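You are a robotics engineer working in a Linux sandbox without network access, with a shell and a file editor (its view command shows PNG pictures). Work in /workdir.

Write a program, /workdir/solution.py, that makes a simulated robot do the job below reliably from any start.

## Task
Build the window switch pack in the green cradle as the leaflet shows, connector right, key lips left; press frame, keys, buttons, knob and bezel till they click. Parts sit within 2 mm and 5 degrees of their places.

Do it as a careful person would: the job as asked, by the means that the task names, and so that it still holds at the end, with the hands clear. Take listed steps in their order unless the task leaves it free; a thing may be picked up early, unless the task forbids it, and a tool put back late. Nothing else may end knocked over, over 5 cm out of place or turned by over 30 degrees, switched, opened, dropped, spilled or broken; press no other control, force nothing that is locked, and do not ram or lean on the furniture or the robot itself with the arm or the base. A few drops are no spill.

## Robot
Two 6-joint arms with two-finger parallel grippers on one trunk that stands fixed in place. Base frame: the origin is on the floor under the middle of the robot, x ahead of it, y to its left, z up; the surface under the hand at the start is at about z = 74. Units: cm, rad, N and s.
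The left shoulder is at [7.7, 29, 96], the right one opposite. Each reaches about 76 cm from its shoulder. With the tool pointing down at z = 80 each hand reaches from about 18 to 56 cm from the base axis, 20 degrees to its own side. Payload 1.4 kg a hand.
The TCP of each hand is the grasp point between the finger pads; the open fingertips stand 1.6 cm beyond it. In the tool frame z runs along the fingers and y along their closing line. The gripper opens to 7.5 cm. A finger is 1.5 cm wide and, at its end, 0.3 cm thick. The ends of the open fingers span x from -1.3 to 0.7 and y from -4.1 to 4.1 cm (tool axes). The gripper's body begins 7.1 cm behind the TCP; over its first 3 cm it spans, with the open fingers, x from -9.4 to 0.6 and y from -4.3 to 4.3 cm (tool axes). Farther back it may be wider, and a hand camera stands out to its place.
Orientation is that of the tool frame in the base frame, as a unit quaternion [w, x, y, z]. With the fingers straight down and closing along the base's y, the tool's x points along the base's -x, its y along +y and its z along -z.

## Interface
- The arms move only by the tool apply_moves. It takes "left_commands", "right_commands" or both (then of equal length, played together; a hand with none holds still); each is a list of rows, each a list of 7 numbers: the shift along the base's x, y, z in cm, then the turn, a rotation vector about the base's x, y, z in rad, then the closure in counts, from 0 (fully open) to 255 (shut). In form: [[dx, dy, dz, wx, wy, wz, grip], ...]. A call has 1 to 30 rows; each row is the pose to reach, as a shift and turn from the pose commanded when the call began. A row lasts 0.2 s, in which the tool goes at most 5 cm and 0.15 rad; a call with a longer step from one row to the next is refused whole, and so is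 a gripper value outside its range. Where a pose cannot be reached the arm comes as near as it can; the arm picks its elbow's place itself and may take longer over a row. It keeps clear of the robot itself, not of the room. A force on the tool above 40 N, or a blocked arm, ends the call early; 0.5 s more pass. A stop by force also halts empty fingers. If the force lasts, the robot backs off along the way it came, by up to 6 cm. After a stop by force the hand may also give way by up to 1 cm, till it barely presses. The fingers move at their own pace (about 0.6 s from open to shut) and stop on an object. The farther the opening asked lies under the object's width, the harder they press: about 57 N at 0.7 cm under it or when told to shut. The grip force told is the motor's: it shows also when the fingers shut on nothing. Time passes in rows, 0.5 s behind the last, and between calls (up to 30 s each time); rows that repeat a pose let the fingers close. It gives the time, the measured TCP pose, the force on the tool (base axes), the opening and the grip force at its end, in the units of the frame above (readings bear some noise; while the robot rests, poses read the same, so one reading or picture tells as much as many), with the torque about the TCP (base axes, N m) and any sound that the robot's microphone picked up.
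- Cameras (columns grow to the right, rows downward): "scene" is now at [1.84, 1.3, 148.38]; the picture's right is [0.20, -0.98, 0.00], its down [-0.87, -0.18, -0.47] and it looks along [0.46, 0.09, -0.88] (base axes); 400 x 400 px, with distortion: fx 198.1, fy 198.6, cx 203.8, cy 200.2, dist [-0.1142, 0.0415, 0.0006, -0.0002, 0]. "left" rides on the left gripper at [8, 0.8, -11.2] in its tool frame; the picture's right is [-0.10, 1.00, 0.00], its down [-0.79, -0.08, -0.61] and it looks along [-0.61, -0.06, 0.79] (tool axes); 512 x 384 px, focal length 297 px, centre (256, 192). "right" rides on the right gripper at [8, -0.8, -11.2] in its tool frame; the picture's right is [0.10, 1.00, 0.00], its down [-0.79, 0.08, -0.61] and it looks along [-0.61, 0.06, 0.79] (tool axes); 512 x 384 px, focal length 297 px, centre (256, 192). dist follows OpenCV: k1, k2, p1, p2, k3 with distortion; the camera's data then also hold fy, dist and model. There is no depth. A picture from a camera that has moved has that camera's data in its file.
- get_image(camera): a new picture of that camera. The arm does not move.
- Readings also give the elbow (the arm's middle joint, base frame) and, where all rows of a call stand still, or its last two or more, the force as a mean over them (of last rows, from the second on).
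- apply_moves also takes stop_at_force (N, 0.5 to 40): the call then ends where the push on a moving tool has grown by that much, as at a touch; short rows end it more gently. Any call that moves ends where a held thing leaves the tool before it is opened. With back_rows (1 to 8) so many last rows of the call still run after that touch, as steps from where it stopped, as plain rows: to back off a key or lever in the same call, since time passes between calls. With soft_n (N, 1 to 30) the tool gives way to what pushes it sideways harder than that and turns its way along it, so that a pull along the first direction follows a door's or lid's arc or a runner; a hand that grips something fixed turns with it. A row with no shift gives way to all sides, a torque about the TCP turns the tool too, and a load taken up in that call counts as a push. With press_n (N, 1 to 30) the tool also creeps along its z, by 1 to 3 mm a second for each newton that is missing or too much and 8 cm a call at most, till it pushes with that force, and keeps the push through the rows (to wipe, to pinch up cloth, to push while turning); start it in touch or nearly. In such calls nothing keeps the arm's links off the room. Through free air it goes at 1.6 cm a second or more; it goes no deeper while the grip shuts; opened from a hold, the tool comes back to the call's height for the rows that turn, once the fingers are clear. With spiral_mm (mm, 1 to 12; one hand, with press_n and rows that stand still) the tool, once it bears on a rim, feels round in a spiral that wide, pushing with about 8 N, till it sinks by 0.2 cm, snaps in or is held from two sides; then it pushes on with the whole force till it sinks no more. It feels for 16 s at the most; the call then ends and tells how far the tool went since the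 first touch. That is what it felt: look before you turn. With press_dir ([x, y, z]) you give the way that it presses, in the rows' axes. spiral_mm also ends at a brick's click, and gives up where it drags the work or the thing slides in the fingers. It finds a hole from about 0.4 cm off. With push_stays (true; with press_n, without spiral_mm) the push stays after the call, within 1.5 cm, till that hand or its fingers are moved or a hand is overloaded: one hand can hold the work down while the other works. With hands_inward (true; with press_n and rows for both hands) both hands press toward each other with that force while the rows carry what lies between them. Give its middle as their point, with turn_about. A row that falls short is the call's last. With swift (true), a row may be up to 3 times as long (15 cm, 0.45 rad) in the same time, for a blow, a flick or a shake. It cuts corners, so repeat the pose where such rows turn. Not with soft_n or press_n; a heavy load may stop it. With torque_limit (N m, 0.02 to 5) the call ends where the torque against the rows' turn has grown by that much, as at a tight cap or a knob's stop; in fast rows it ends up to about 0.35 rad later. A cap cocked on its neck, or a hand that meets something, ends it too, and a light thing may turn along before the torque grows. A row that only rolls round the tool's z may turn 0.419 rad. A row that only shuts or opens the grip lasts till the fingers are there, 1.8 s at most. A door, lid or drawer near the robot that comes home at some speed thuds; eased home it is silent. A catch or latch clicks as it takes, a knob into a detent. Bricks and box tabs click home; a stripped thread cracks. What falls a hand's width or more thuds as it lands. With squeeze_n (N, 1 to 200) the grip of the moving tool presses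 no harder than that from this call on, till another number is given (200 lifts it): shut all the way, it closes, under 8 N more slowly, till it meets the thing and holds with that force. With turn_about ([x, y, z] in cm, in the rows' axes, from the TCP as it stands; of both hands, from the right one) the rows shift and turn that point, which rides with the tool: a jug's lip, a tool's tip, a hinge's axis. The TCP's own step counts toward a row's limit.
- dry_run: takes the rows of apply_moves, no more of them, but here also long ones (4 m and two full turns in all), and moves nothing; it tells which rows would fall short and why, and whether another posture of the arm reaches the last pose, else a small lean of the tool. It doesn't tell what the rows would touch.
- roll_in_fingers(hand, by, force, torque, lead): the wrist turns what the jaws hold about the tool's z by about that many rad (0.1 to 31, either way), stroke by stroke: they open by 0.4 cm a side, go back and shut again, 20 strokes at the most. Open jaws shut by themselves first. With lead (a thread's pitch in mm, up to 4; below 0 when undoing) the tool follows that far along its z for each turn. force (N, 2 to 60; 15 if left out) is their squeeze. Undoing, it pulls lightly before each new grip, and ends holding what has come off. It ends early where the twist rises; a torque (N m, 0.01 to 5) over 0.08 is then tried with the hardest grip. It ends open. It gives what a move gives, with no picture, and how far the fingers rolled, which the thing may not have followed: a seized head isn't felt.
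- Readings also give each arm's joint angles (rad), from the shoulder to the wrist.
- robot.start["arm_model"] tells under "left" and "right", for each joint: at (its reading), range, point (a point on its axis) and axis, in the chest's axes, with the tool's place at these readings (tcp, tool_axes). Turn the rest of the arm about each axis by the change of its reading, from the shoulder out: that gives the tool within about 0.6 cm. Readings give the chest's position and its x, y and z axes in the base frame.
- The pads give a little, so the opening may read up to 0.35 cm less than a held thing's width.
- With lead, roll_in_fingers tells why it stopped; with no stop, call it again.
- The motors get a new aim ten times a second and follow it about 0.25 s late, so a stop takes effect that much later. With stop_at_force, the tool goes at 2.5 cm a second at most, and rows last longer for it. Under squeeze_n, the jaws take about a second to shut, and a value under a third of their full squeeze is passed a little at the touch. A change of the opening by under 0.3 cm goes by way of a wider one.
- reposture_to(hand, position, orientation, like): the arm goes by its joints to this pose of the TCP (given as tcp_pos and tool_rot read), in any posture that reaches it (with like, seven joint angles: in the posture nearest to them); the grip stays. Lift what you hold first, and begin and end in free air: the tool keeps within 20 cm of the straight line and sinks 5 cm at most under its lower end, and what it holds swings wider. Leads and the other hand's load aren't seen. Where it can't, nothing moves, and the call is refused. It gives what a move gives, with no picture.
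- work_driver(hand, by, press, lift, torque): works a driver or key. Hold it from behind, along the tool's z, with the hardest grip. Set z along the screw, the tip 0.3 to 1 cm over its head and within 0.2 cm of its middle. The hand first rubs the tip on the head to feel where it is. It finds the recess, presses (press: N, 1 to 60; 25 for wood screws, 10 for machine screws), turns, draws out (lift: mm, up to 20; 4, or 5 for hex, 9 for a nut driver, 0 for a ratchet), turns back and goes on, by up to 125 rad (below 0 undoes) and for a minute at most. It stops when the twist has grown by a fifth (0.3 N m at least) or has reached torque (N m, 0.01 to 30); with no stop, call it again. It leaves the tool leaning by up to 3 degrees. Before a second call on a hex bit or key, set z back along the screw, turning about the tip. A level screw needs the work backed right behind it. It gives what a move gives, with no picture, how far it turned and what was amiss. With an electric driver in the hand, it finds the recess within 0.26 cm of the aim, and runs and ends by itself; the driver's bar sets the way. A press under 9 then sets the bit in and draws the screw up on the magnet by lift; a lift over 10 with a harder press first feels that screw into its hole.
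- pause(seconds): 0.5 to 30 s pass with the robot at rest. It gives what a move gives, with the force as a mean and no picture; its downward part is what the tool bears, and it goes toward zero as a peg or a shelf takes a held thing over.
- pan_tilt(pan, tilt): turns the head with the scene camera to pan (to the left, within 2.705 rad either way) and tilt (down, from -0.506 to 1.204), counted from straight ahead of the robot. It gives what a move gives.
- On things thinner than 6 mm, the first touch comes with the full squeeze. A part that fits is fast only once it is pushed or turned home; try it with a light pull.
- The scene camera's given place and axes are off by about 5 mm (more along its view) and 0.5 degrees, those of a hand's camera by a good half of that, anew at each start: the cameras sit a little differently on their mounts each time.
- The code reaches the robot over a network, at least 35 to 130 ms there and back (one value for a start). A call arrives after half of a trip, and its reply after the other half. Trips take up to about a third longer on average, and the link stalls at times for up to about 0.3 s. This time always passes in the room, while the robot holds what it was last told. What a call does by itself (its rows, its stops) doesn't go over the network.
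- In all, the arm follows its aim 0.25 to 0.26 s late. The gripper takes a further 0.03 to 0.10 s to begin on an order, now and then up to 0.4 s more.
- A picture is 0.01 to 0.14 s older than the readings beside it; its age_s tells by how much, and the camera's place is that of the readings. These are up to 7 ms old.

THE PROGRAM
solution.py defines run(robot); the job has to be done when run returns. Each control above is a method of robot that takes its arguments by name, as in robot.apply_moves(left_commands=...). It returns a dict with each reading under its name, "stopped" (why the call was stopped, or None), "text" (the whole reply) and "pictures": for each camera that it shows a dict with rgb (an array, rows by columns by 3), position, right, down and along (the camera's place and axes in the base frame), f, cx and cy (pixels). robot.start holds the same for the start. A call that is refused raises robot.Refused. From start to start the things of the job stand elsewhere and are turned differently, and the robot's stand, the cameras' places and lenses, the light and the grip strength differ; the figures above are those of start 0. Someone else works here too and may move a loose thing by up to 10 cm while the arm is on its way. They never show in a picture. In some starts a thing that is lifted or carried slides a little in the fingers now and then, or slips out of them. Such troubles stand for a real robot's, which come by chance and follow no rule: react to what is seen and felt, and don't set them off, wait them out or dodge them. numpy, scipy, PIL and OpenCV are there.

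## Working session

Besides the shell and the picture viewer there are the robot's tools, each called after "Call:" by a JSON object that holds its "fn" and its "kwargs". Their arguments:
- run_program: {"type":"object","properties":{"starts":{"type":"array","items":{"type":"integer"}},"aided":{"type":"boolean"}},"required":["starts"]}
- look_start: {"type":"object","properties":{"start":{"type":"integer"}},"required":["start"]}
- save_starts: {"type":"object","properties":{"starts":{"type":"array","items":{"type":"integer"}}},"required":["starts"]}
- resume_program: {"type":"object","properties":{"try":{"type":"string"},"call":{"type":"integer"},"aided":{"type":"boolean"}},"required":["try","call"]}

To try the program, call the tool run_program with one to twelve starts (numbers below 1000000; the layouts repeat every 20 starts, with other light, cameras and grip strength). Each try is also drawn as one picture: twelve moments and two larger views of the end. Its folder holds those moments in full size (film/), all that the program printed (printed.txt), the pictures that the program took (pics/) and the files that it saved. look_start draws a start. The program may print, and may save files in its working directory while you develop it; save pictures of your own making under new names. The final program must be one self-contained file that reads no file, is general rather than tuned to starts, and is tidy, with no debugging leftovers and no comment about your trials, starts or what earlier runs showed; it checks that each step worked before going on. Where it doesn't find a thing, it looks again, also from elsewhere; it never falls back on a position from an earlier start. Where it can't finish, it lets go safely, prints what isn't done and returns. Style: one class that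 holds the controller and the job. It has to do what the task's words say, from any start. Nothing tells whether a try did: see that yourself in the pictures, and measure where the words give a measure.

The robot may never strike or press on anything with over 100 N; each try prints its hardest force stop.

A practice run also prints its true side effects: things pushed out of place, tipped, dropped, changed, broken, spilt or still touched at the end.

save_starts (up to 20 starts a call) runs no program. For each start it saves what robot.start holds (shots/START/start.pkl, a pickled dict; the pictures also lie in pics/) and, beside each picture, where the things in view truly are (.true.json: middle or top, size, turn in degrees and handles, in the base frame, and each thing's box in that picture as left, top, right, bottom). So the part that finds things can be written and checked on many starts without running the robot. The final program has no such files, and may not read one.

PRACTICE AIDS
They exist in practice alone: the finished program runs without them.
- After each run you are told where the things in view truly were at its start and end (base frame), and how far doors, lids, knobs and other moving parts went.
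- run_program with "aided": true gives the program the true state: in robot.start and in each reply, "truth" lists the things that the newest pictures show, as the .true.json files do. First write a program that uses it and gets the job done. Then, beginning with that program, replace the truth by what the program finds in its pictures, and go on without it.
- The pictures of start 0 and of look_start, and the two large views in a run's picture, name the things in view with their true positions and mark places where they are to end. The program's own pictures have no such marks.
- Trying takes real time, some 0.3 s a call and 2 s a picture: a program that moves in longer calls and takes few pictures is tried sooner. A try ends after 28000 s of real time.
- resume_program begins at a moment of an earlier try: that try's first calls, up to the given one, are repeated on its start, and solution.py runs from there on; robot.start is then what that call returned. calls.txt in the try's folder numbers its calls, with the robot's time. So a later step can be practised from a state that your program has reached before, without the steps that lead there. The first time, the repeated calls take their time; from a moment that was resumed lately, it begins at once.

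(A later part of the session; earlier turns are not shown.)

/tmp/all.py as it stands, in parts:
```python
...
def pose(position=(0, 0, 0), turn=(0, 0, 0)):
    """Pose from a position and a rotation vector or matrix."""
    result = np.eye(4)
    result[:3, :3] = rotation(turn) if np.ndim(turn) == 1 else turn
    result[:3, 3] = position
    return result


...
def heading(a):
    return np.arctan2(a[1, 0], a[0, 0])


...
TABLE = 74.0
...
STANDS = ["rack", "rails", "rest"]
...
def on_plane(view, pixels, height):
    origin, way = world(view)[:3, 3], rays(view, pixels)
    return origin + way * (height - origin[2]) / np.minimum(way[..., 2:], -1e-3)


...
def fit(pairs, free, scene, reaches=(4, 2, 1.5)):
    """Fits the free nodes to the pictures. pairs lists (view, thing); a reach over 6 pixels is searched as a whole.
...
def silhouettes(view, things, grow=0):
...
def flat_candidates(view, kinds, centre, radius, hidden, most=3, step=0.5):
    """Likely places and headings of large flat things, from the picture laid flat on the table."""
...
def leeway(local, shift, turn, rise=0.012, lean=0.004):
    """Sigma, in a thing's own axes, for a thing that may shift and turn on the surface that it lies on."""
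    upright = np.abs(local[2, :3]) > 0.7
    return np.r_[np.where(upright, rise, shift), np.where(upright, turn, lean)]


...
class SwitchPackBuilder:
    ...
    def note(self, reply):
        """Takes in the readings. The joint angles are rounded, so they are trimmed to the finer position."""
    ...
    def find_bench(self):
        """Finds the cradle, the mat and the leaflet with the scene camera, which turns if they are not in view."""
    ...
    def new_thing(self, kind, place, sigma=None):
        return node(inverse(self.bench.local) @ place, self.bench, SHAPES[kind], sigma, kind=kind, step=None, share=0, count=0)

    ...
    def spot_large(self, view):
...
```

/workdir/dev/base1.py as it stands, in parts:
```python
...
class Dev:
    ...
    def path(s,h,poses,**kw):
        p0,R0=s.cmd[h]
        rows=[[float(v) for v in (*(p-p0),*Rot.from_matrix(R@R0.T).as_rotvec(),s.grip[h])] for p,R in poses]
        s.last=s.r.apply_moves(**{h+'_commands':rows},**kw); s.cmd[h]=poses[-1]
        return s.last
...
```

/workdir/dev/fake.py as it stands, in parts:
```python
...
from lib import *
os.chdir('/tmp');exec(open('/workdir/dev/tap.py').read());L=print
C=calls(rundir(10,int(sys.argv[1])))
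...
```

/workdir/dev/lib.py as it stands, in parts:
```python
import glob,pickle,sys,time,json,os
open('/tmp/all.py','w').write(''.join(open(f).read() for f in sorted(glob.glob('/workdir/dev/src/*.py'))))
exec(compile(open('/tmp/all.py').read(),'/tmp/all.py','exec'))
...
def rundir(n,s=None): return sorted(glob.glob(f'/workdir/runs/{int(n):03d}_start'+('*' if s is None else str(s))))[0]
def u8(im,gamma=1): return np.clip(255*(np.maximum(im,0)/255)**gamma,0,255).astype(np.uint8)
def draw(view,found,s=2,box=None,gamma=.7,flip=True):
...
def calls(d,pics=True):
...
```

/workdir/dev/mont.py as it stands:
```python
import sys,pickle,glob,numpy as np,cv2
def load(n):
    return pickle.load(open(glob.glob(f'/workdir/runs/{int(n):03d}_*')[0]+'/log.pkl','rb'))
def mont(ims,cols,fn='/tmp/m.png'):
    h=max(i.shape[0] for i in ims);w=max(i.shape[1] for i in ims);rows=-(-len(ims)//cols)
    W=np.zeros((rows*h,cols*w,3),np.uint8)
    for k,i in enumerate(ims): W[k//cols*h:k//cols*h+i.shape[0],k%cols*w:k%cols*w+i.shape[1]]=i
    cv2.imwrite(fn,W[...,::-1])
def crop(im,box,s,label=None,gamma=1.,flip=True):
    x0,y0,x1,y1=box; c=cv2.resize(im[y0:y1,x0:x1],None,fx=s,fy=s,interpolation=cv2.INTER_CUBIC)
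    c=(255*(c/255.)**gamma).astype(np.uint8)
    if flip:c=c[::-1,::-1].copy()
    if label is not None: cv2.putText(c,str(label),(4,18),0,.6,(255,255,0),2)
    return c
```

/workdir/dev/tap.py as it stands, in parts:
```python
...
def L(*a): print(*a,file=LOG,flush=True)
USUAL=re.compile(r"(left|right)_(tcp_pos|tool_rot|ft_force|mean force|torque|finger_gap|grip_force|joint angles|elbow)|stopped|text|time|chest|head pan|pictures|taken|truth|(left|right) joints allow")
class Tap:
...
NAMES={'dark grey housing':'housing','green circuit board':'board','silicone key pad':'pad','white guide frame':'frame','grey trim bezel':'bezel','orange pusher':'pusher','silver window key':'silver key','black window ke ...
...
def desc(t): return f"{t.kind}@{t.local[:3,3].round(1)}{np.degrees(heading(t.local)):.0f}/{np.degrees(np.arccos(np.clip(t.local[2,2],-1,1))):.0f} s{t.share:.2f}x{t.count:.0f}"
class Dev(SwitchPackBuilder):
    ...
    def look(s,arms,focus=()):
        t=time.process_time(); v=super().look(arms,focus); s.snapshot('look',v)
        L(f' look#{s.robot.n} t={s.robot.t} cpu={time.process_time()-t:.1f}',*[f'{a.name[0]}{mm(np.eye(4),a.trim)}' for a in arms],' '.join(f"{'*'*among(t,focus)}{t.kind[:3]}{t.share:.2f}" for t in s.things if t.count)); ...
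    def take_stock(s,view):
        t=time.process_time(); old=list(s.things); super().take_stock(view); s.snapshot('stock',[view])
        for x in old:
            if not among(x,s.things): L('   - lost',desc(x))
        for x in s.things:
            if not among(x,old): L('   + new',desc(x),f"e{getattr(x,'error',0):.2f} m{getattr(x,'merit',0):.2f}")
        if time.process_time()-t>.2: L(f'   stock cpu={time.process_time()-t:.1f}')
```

```bash
cd /workdir/runs; for s in 3 5 6 8 10; do echo == $s; head -1 012_start$s/log.txt; tail -4 012_start$s/log.txt | cut -c1-150|grep -v '\^\^'; done; cut -c1-150 012_start2/log.txt
```

```text
== 3
[46.96 10.96] [-33.  -26.   40.5  43.5] [ 1.   20.32]
  File "solution.py", line 908, in send
    raise Setback(f"the {arm.name} arm stopped short: {self.reply['stopped']}")
<run_path>.Setback: the left arm stopped short: None

== 5
[ 51.1  -30.25] [-33.  -26.5  40.5  44. ] [-4.   19.63]
  File "solution.py", line 1323, in calibrate_arms
    raise Setback(f"the {arm.name} hand's camera does not find the cradle")
<run_path>.Setback: the left hand's camera does not find the cradle

== 6
[46.37 11.64] [-32.5  -26.    40.    31.33] [ 9.   21.23]
  File "solution.py", line 1323, in calibrate_arms
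    raise Setback(f"the {arm.name} hand's camera does not find the cradle")
<run_path>.Setback: the left hand's camera does not find the cradle

== 8
[49.51  8.21] [-32.5 -26.   40.   43. ] [ 8.   21.22]
    arm=b.view_point(moved(world(b.room[1]),(11,0,6)),(24,28,32),avoid=[np.array([0,0,1.])]); t.get_image(camera=arm.name)
AttributeError: 'NoneType' object has no attribute 'name'

== 10
[ 45.63 -34.61] [-32.5 -26.   39.5  44. ] [11.  18.1]
  File "solution.py", line 1323, in calibrate_arms
    raise Setback(f"the {arm.name} hand's camera does not find the cradle")
<run_path>.Setback: the left hand's camera does not find the cradle

[51.76 18.56] [-32.  -26.   39.5  41. ] [ 2.   17.41]
 look#7 t=10.6 cpu=0.1 l[-0.1 -0.  -0.  -0.   0.1 -0. ] *cra0.86
 look#9 t=14.8 cpu=0.1 l[ 0.  -0.1 -0.   0.1  0.   0.1] *cra0.86
 look#11 t=18.5 cpu=0.1 l[-0.1  0.2  0.   0.1 -0.2 -0. ] *cra0.89
 look#14 t=26.5 cpu=0.1 r[-0.   0.3 -0.   0.1  0.   0. ] *cra0.81
 look#16 t=28.8 cpu=0.1 r[ 0.2 -0.2 -0.  -0.1 -0.   0. ] *cra0.87
 look#18 t=32.2 cpu=0.1 r[ 0.5  0.4  0.2  0.2 -0.3 -0.1] *cra0.86
 look#20 t=35.1 cpu=0.1 l[ 0.2 -1.   1.4  0.4  0.1  0.2] cra0.91
   + new rack@[ -0.1 -10.2   0. ]180/0 s1.00x47 e0.00 m0.00
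   + new pad@[-21.7  -9.3   1. ]1/1 s0.99x177 e0.00 m0.00
   + new frame@[-21.1 -20.6   0.2]10/5 s0.84x260 e0.00 m0.00
   + new green button@[-7.9 -6.1 -0. ]45/0 s0.78x32 e0.15 m0.74
   + new blue button@[-11.2 -14.5   0. ]25/0 s0.92x24 e0.07 m0.62
   stock cpu=11.6
 look#22 t=49.6 cpu=0.1 l[ 0.4 -0.1  0.2  0.   0.1 -0. ] pad0.98
   + new housing@[-17.8   8.7  -0.1]-12/1 s0.98x174 e0.00 m0.00
   + new silver key@[-19.5  18.3  -0. ]88/0 s0.57x52 e0.13 m1.36
   stock cpu=11.5
 look#25 t=68.2 cpu=0.2 l[ 0.8 -0.1  0.1 -0.  -0.1  0.2] cra0.92 rac1.00 pad0.98 fra0.94 gre0.84 blu0.98 hou0.96
   + new silver key@[17.2  2.3 -0. ]4/0 s0.95x62 e0.14 m2.05
   + new knob@[ -2.5 -19.3   0. ]51/0 s0.95x34 e0.14 m0.72
   stock cpu=9.3
 look#27 t=80.3 cpu=0.1 l[-0.6  0.8  1.  -0.4  0.2 -0.3] cra0.87 rac1.00 pad0.96 gre0.99 hou1.00
   stock cpu=13.3
 look#29 t=96.7 cpu=0.1 r[-0.4  0.8 -0.5 -0.4 -0.  -0. ] cra0.70 rac0.65 sil0.85
   stock cpu=3.2
 look#31 t=105.1 cpu=0.0 l[-0.2  0.   0.1 -0.  -0.   0. ] sil1.00
   stock cpu=4.2
 look#33 t=113.0 cpu=0.1 l[-0.6 -0.1  0.3 -0.1  0.2 -0. ] cra0.92 pad0.98 fra0.89 gre0.96 blu0.98 hou0.99 sil0.51 kno0.99
   stock cpu=5.7
 look#35 t=121.3 cpu=0.1 l[ 0.2 -0.5  0.2  0.3  0.4 -0.1] cra0.92 rac1.00 gre0.99 hou0.99 sil0.24 sil0.95
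   - lost silver key@[-19.5  17.   -0. ]93/0 s0.24x65
   stock cpu=5.1
 look#37 t=128.7 cpu=0.1 r[-0.2  2.  -0.6  0.   0.1  0. ] cra0.90 rac1.00 pad0.93 gre0.90 blu0.96 hou0.96 sil0.84 kno0.98
   + new silver key@[ 12.4 -11.8  -0. ]101/0 s0.91x64 e0.13 m2.02
   stock cpu=3.9
 look#39 t=135.2 cpu=0.1 l[-0.3  0.7  0.1  0.  -0.   0. ] cra0.91 rac1.00 sil0.96 sil0.92
   + new bezel@[13.7 10.2 -0. ]174/0 s0.74x218 e0.00 m0.00
   stock cpu=2.7
 look#41 t=140.8 cpu=0.1 r[-1.5  1.7 -0.5 -0.3 -0.3  0.2] rac1.00 blu0.88 kno0.98 sil0.91
   stock cpu=8.5
 look#43 t=151.7 cpu=0.1 l[-0.7  0.5  0.  -0.1 -0.1 -0. ] sil1.00 bez0.65
   stock cpu=1.9
missing ['rails', 'rest', 'board', 'pusher', 'pusher', 'pusher', 'pusher', 'black key', 'black key', 'red button']
```

```bash
cd /workdir/dev; grep '!' ../runs/012_start3/log.txt | cut -c1-400; cat > replay.py <<'EOF'
"replays the looks of a run offline"
from lib import *
os.chdir('/tmp');exec(open('/workdir/dev/tap.py').read());os.chdir('/workdir/dev')
def replay(run,s,stock=True,log=None):
    global L
    L=log or (lambda *a:0)
    C=calls(rundir(run,s))
    class R:
        start=C[0][2];n=0;t=0
        def mark(s,*a,**k):pass
        def get_image(s,camera): return s.next.pop(0)
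    r=R();b=Dev(r);b.withdraw=lambda a:0;r.next=[];b.truth={};b.C=C
    for c in C:
        for t in (c[2] or {}).get('truth',[]):
            if t['name'] in NAMES: b.truth.setdefault((NAMES[t['name']],)+tuple(np.round(t['middle'][:2],1)),t)
    for i,c in enumerate(C[1:],1):
        if c[0]=='get_image':
            r.next.append(c[2]);r.n=c[2]['n']
            if 'scene' in c[2]['pictures']:
                if b.bench is None: b.find_bench()
                r.next=[]
        elif c[0]=='mark':
            if c[1]['tag']=='look':
                for a,m in zip(b.arms,c[1]['arms']): a.lead=m['lead'];a.opening=m['opening']
                arms=[b.arms['right' in p['pictures']] for p in r.next]
                v=b.look(arms,[b.cradle] if len(b.things)==1 else [])
                survey=i+1<len(C) and C[i+1][1].get('tag')=='stock'
                if survey and stock: b.take_stock(v[0])
                yield b,v[0],survey
        elif c[0]!='dry_run': b.note(c[2])
EOF
cat > /tmp/t.py <<'EOF'
import sys;sys.path.insert(0,'/workdir/dev')
from replay import *
V=[]
for b,v,s in replay(12,2,False):
    if s: V.append(v)
print(list(b.truth.values())[0])
ims=[u8(v.image[:300])[::-1,::-1] for v in V[:6]]
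cv2.imwrite('/tmp/m.png',np.vstack([np.hstack(ims[:3]),np.hstack(ims[3:])])[...,::-1])
EOF
python /tmp/t.py
```

```text
   ! 31 apply_moves {'left hand out of reach, approached as far as the arm can': 'row 7 (row 7: the arm would meet the other arm; short by 1.4 cm and 0.017 rad)'}Traceback (most recent call last):
  File "/tmp/t.py", line 4, in <module>
    for b,v,s in replay(12,2,False):
                 ~~~~~~^^^^^^^^^^^^
  File "/workdir/dev/replay.py", line 15, in replay
    if t['name'] in NAMES: b.truth.setdefault((NAMES[t['name']],)+tuple(np.round(t['middle'][:2],1)),t)
                                                                                 ~^^^^^^^^^^
KeyError: 'middle'
```

View /tmp/m.png

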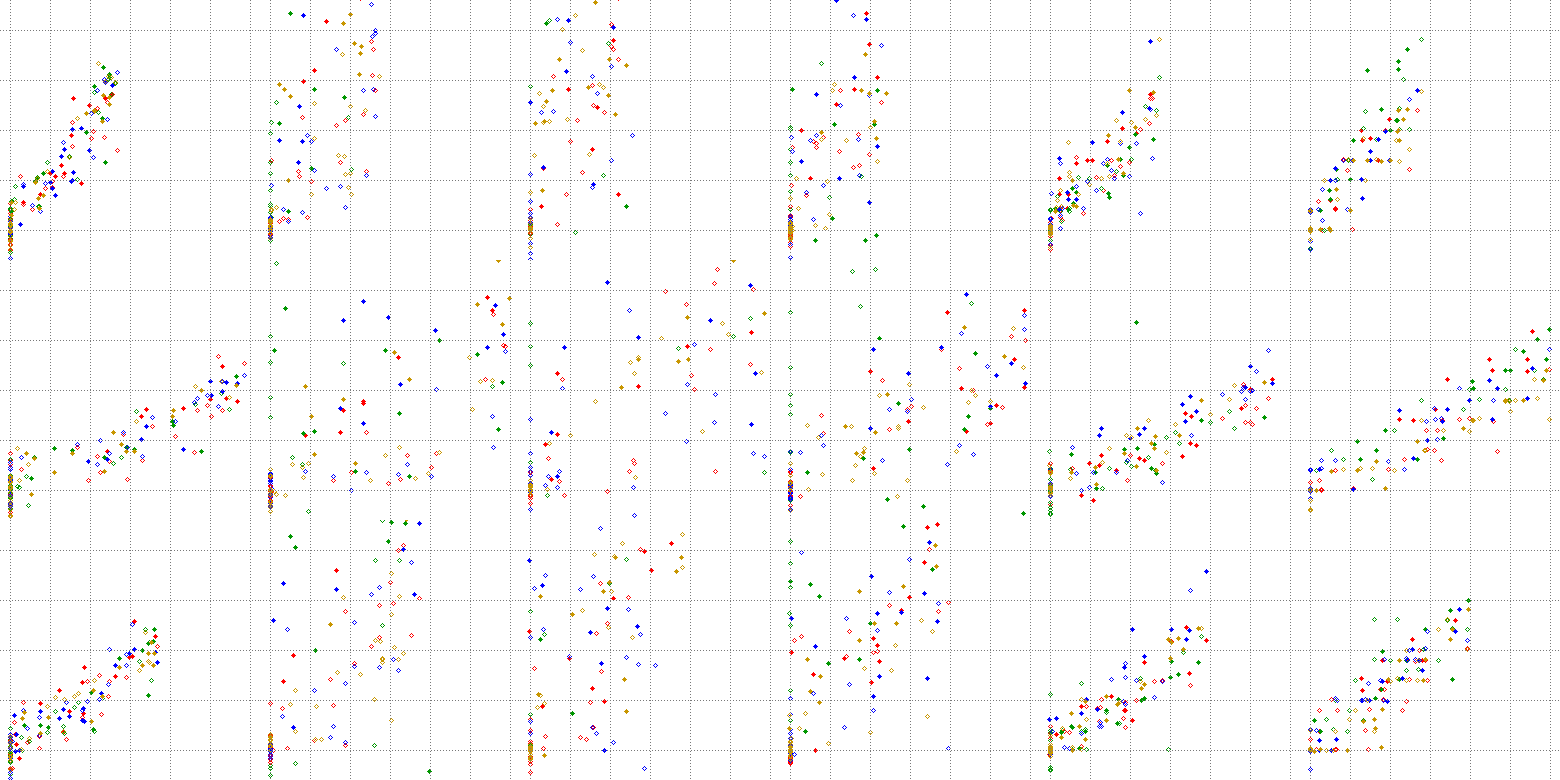

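```bash
cd /workdir/dev; python -c "
from lib import *
print(calls(rundir(12,2),False)[0][2]['truth'][0])"
```

```text
{'name': 'dark grey housing', 'centre': [47.3, 36.5, 74.9], 'size': [16.2, 5.0, 1.8], 'yaw': -57.0, 'tilt': 0, 'foot_top_z': [74.0, 75.8]}
```

```bash
cd /workdir/dev; sed -i "s/'middle'/'centre'/" replay.py; python /tmp/t.py
```

```text
{'name': 'dark grey housing', 'centre': [47.3, 36.5, 74.9], 'size': [16.2, 5.0, 1.8], 'yaw': -57.0, 'tilt': 0, 'foot_top_z': [74.0, 75.8]}
```

View /tmp/m.png

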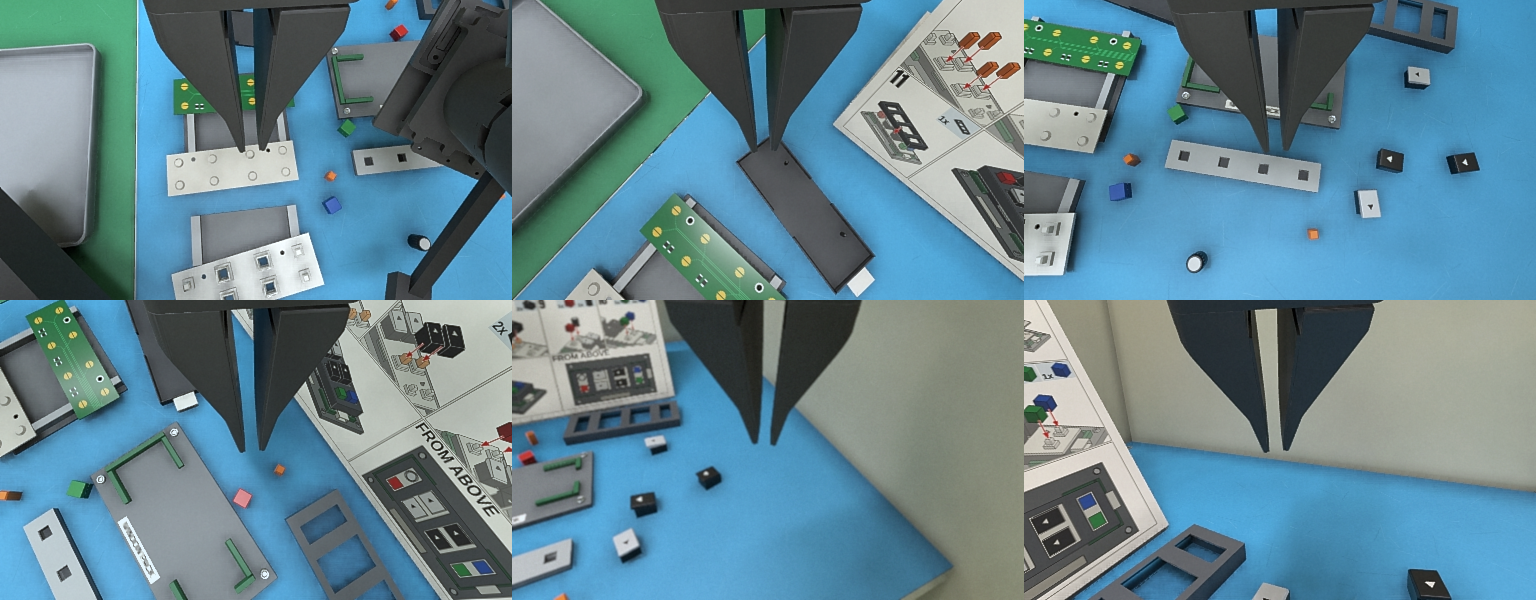

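```bash
cd /workdir/dev; cat > /tmp/t.py <<'EOF'
import sys;sys.path.insert(0,'/workdir/dev')
from replay import *
ims=[]
for st in (2,15):
  k=0
  for b,v,s in replay(12,st,False):
    if not s: continue
    k+=1
    if k>4: break
    middle = on_plane(v, np.array([256.0, 130]), TABLE)
    b.spot_large(v)
    hidden = silhouettes(v, [thing for thing in b.things if thing.kind not in STANDS[1:] + ["cradle"]])
    for kind,places in flat_candidates(v,['board','rails','bezel'],middle,26,hidden,1).items():
        for place in places:
            rise, lean = (0.012, 0.002) if kind in STANDS else (0.7, 0.06)
            t=b.new_thing(kind, pose((*place[:2, 3], TABLE+.9*(kind=='board')), (0,0,heading(place))), leeway(place, 1, 0.1, rise, lean))
            r=fit([(v,t)],[t],v.scene,(12, 5, 4, 3, 1.5));t.share=r.share[0];t.count=r.count[0]
            print(st,k,desc(t),t.prior[:2,3].round(1))
            if r.found[0] and t.share>.3: ims.append(cv2.resize(draw(v,r.found,3,'auto'),(330,330)))
ims=(ims+[0*ims[0]]*8)[:8]
cv2.imwrite('/tmp/m.png',np.vstack([np.hstack(ims[:4]),np.hstack(ims[4:])])[...,::-1])
EOF
python /tmp/t.py
```

```text
2 1 board@[ -1.9 -20.7   0.9]-176/1 s0.16x33 [ -2.2 -21.4]
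2 1 rails@[-20.8 -20.4  -0. ]-180/0 s0.52x116 [-20.7 -20.2]
2 1 bezel@[ -4.  -15.1  -1.4]96/8 s0.10x199 [ -4.8 -15.5]
2 2 board@[-18.1   8.6   1.4]170/4 s0.42x214 [-18.2   8.7]
2 2 rails@[-14.5  23.4  -0. ]178/0 s0.18x260 [-14.1  23.3]
2 2 bezel@[-18.3   8.9  -1.4]162/2 s0.25x129 [-18.2   8.6]
2 3 board@[ 12.6 -21.9   0.9]-173/0 s0.00x20 [ 12.6 -21.9]
2 3 rails@[1.9 0.9 0. ]91/0 s0.37x70 [2.7 1.1]
2 3 bezel@[  0.1 -11.1   0.6]-180/15 s0.13x260 [  0.1 -11.4]
2 4 board@[-17.2   8.1   1.1]167/1 s0.51x89 [-16.5   8.1]
2 4 rails@[-0.9  1.4 -0. ]90/0 s0.17x153 [-1.3  0.7]
2 4 bezel@[13.6 10.3 -0.8]175/6 s0.49x193 [13.6 10.4]
15 1 board@[-25.6  11.1   0.7]164/4 s0.51x133 [-25.6  10.9]
15 1 rails@[-1.2 -1.5  0. ]90/0 s0.38x84 [-2.4 -1.9]
15 1 bezel@[-22.1 -15.6   3.5]-179/17 s0.32x215 [-21.9 -15.8]
15 2 board@[-25.3  11.6   0.6]163/1 s0.50x108 [-25.   11.3]
15 2 rails@[-8.5 23.8  0. ]97/0 s0.14x164 [-8.2 23.7]
15 2 bezel@[-21.  -16.2  -0.4]-177/3 s0.44x115 [-21.7 -15.4]
15 3 board@[ 13.9 -12.3   0.9]112/0 s0.00x0 [ 13.7 -12.4]
15 3 rails@[-0.8 -1.9 -0. ]85/0 s0.13x189 [-1.4 -1.5]
15 3 bezel@[  0.1 -11.2   0.7]-179/13 s0.15x260 [  0.1 -11.5]
15 4 board@[28.6 13.9  0.9]-158/0 s0.00x8 [28.6 13.9]
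15 4 rails@[ 1.6 -2.5 -0. ]91/0 s0.22x96 [ 1.9 -1.5]
15 4 bezel@[29.7 15.5 -0.8]91/3 s0.17x64 [30.5 16.3]
```

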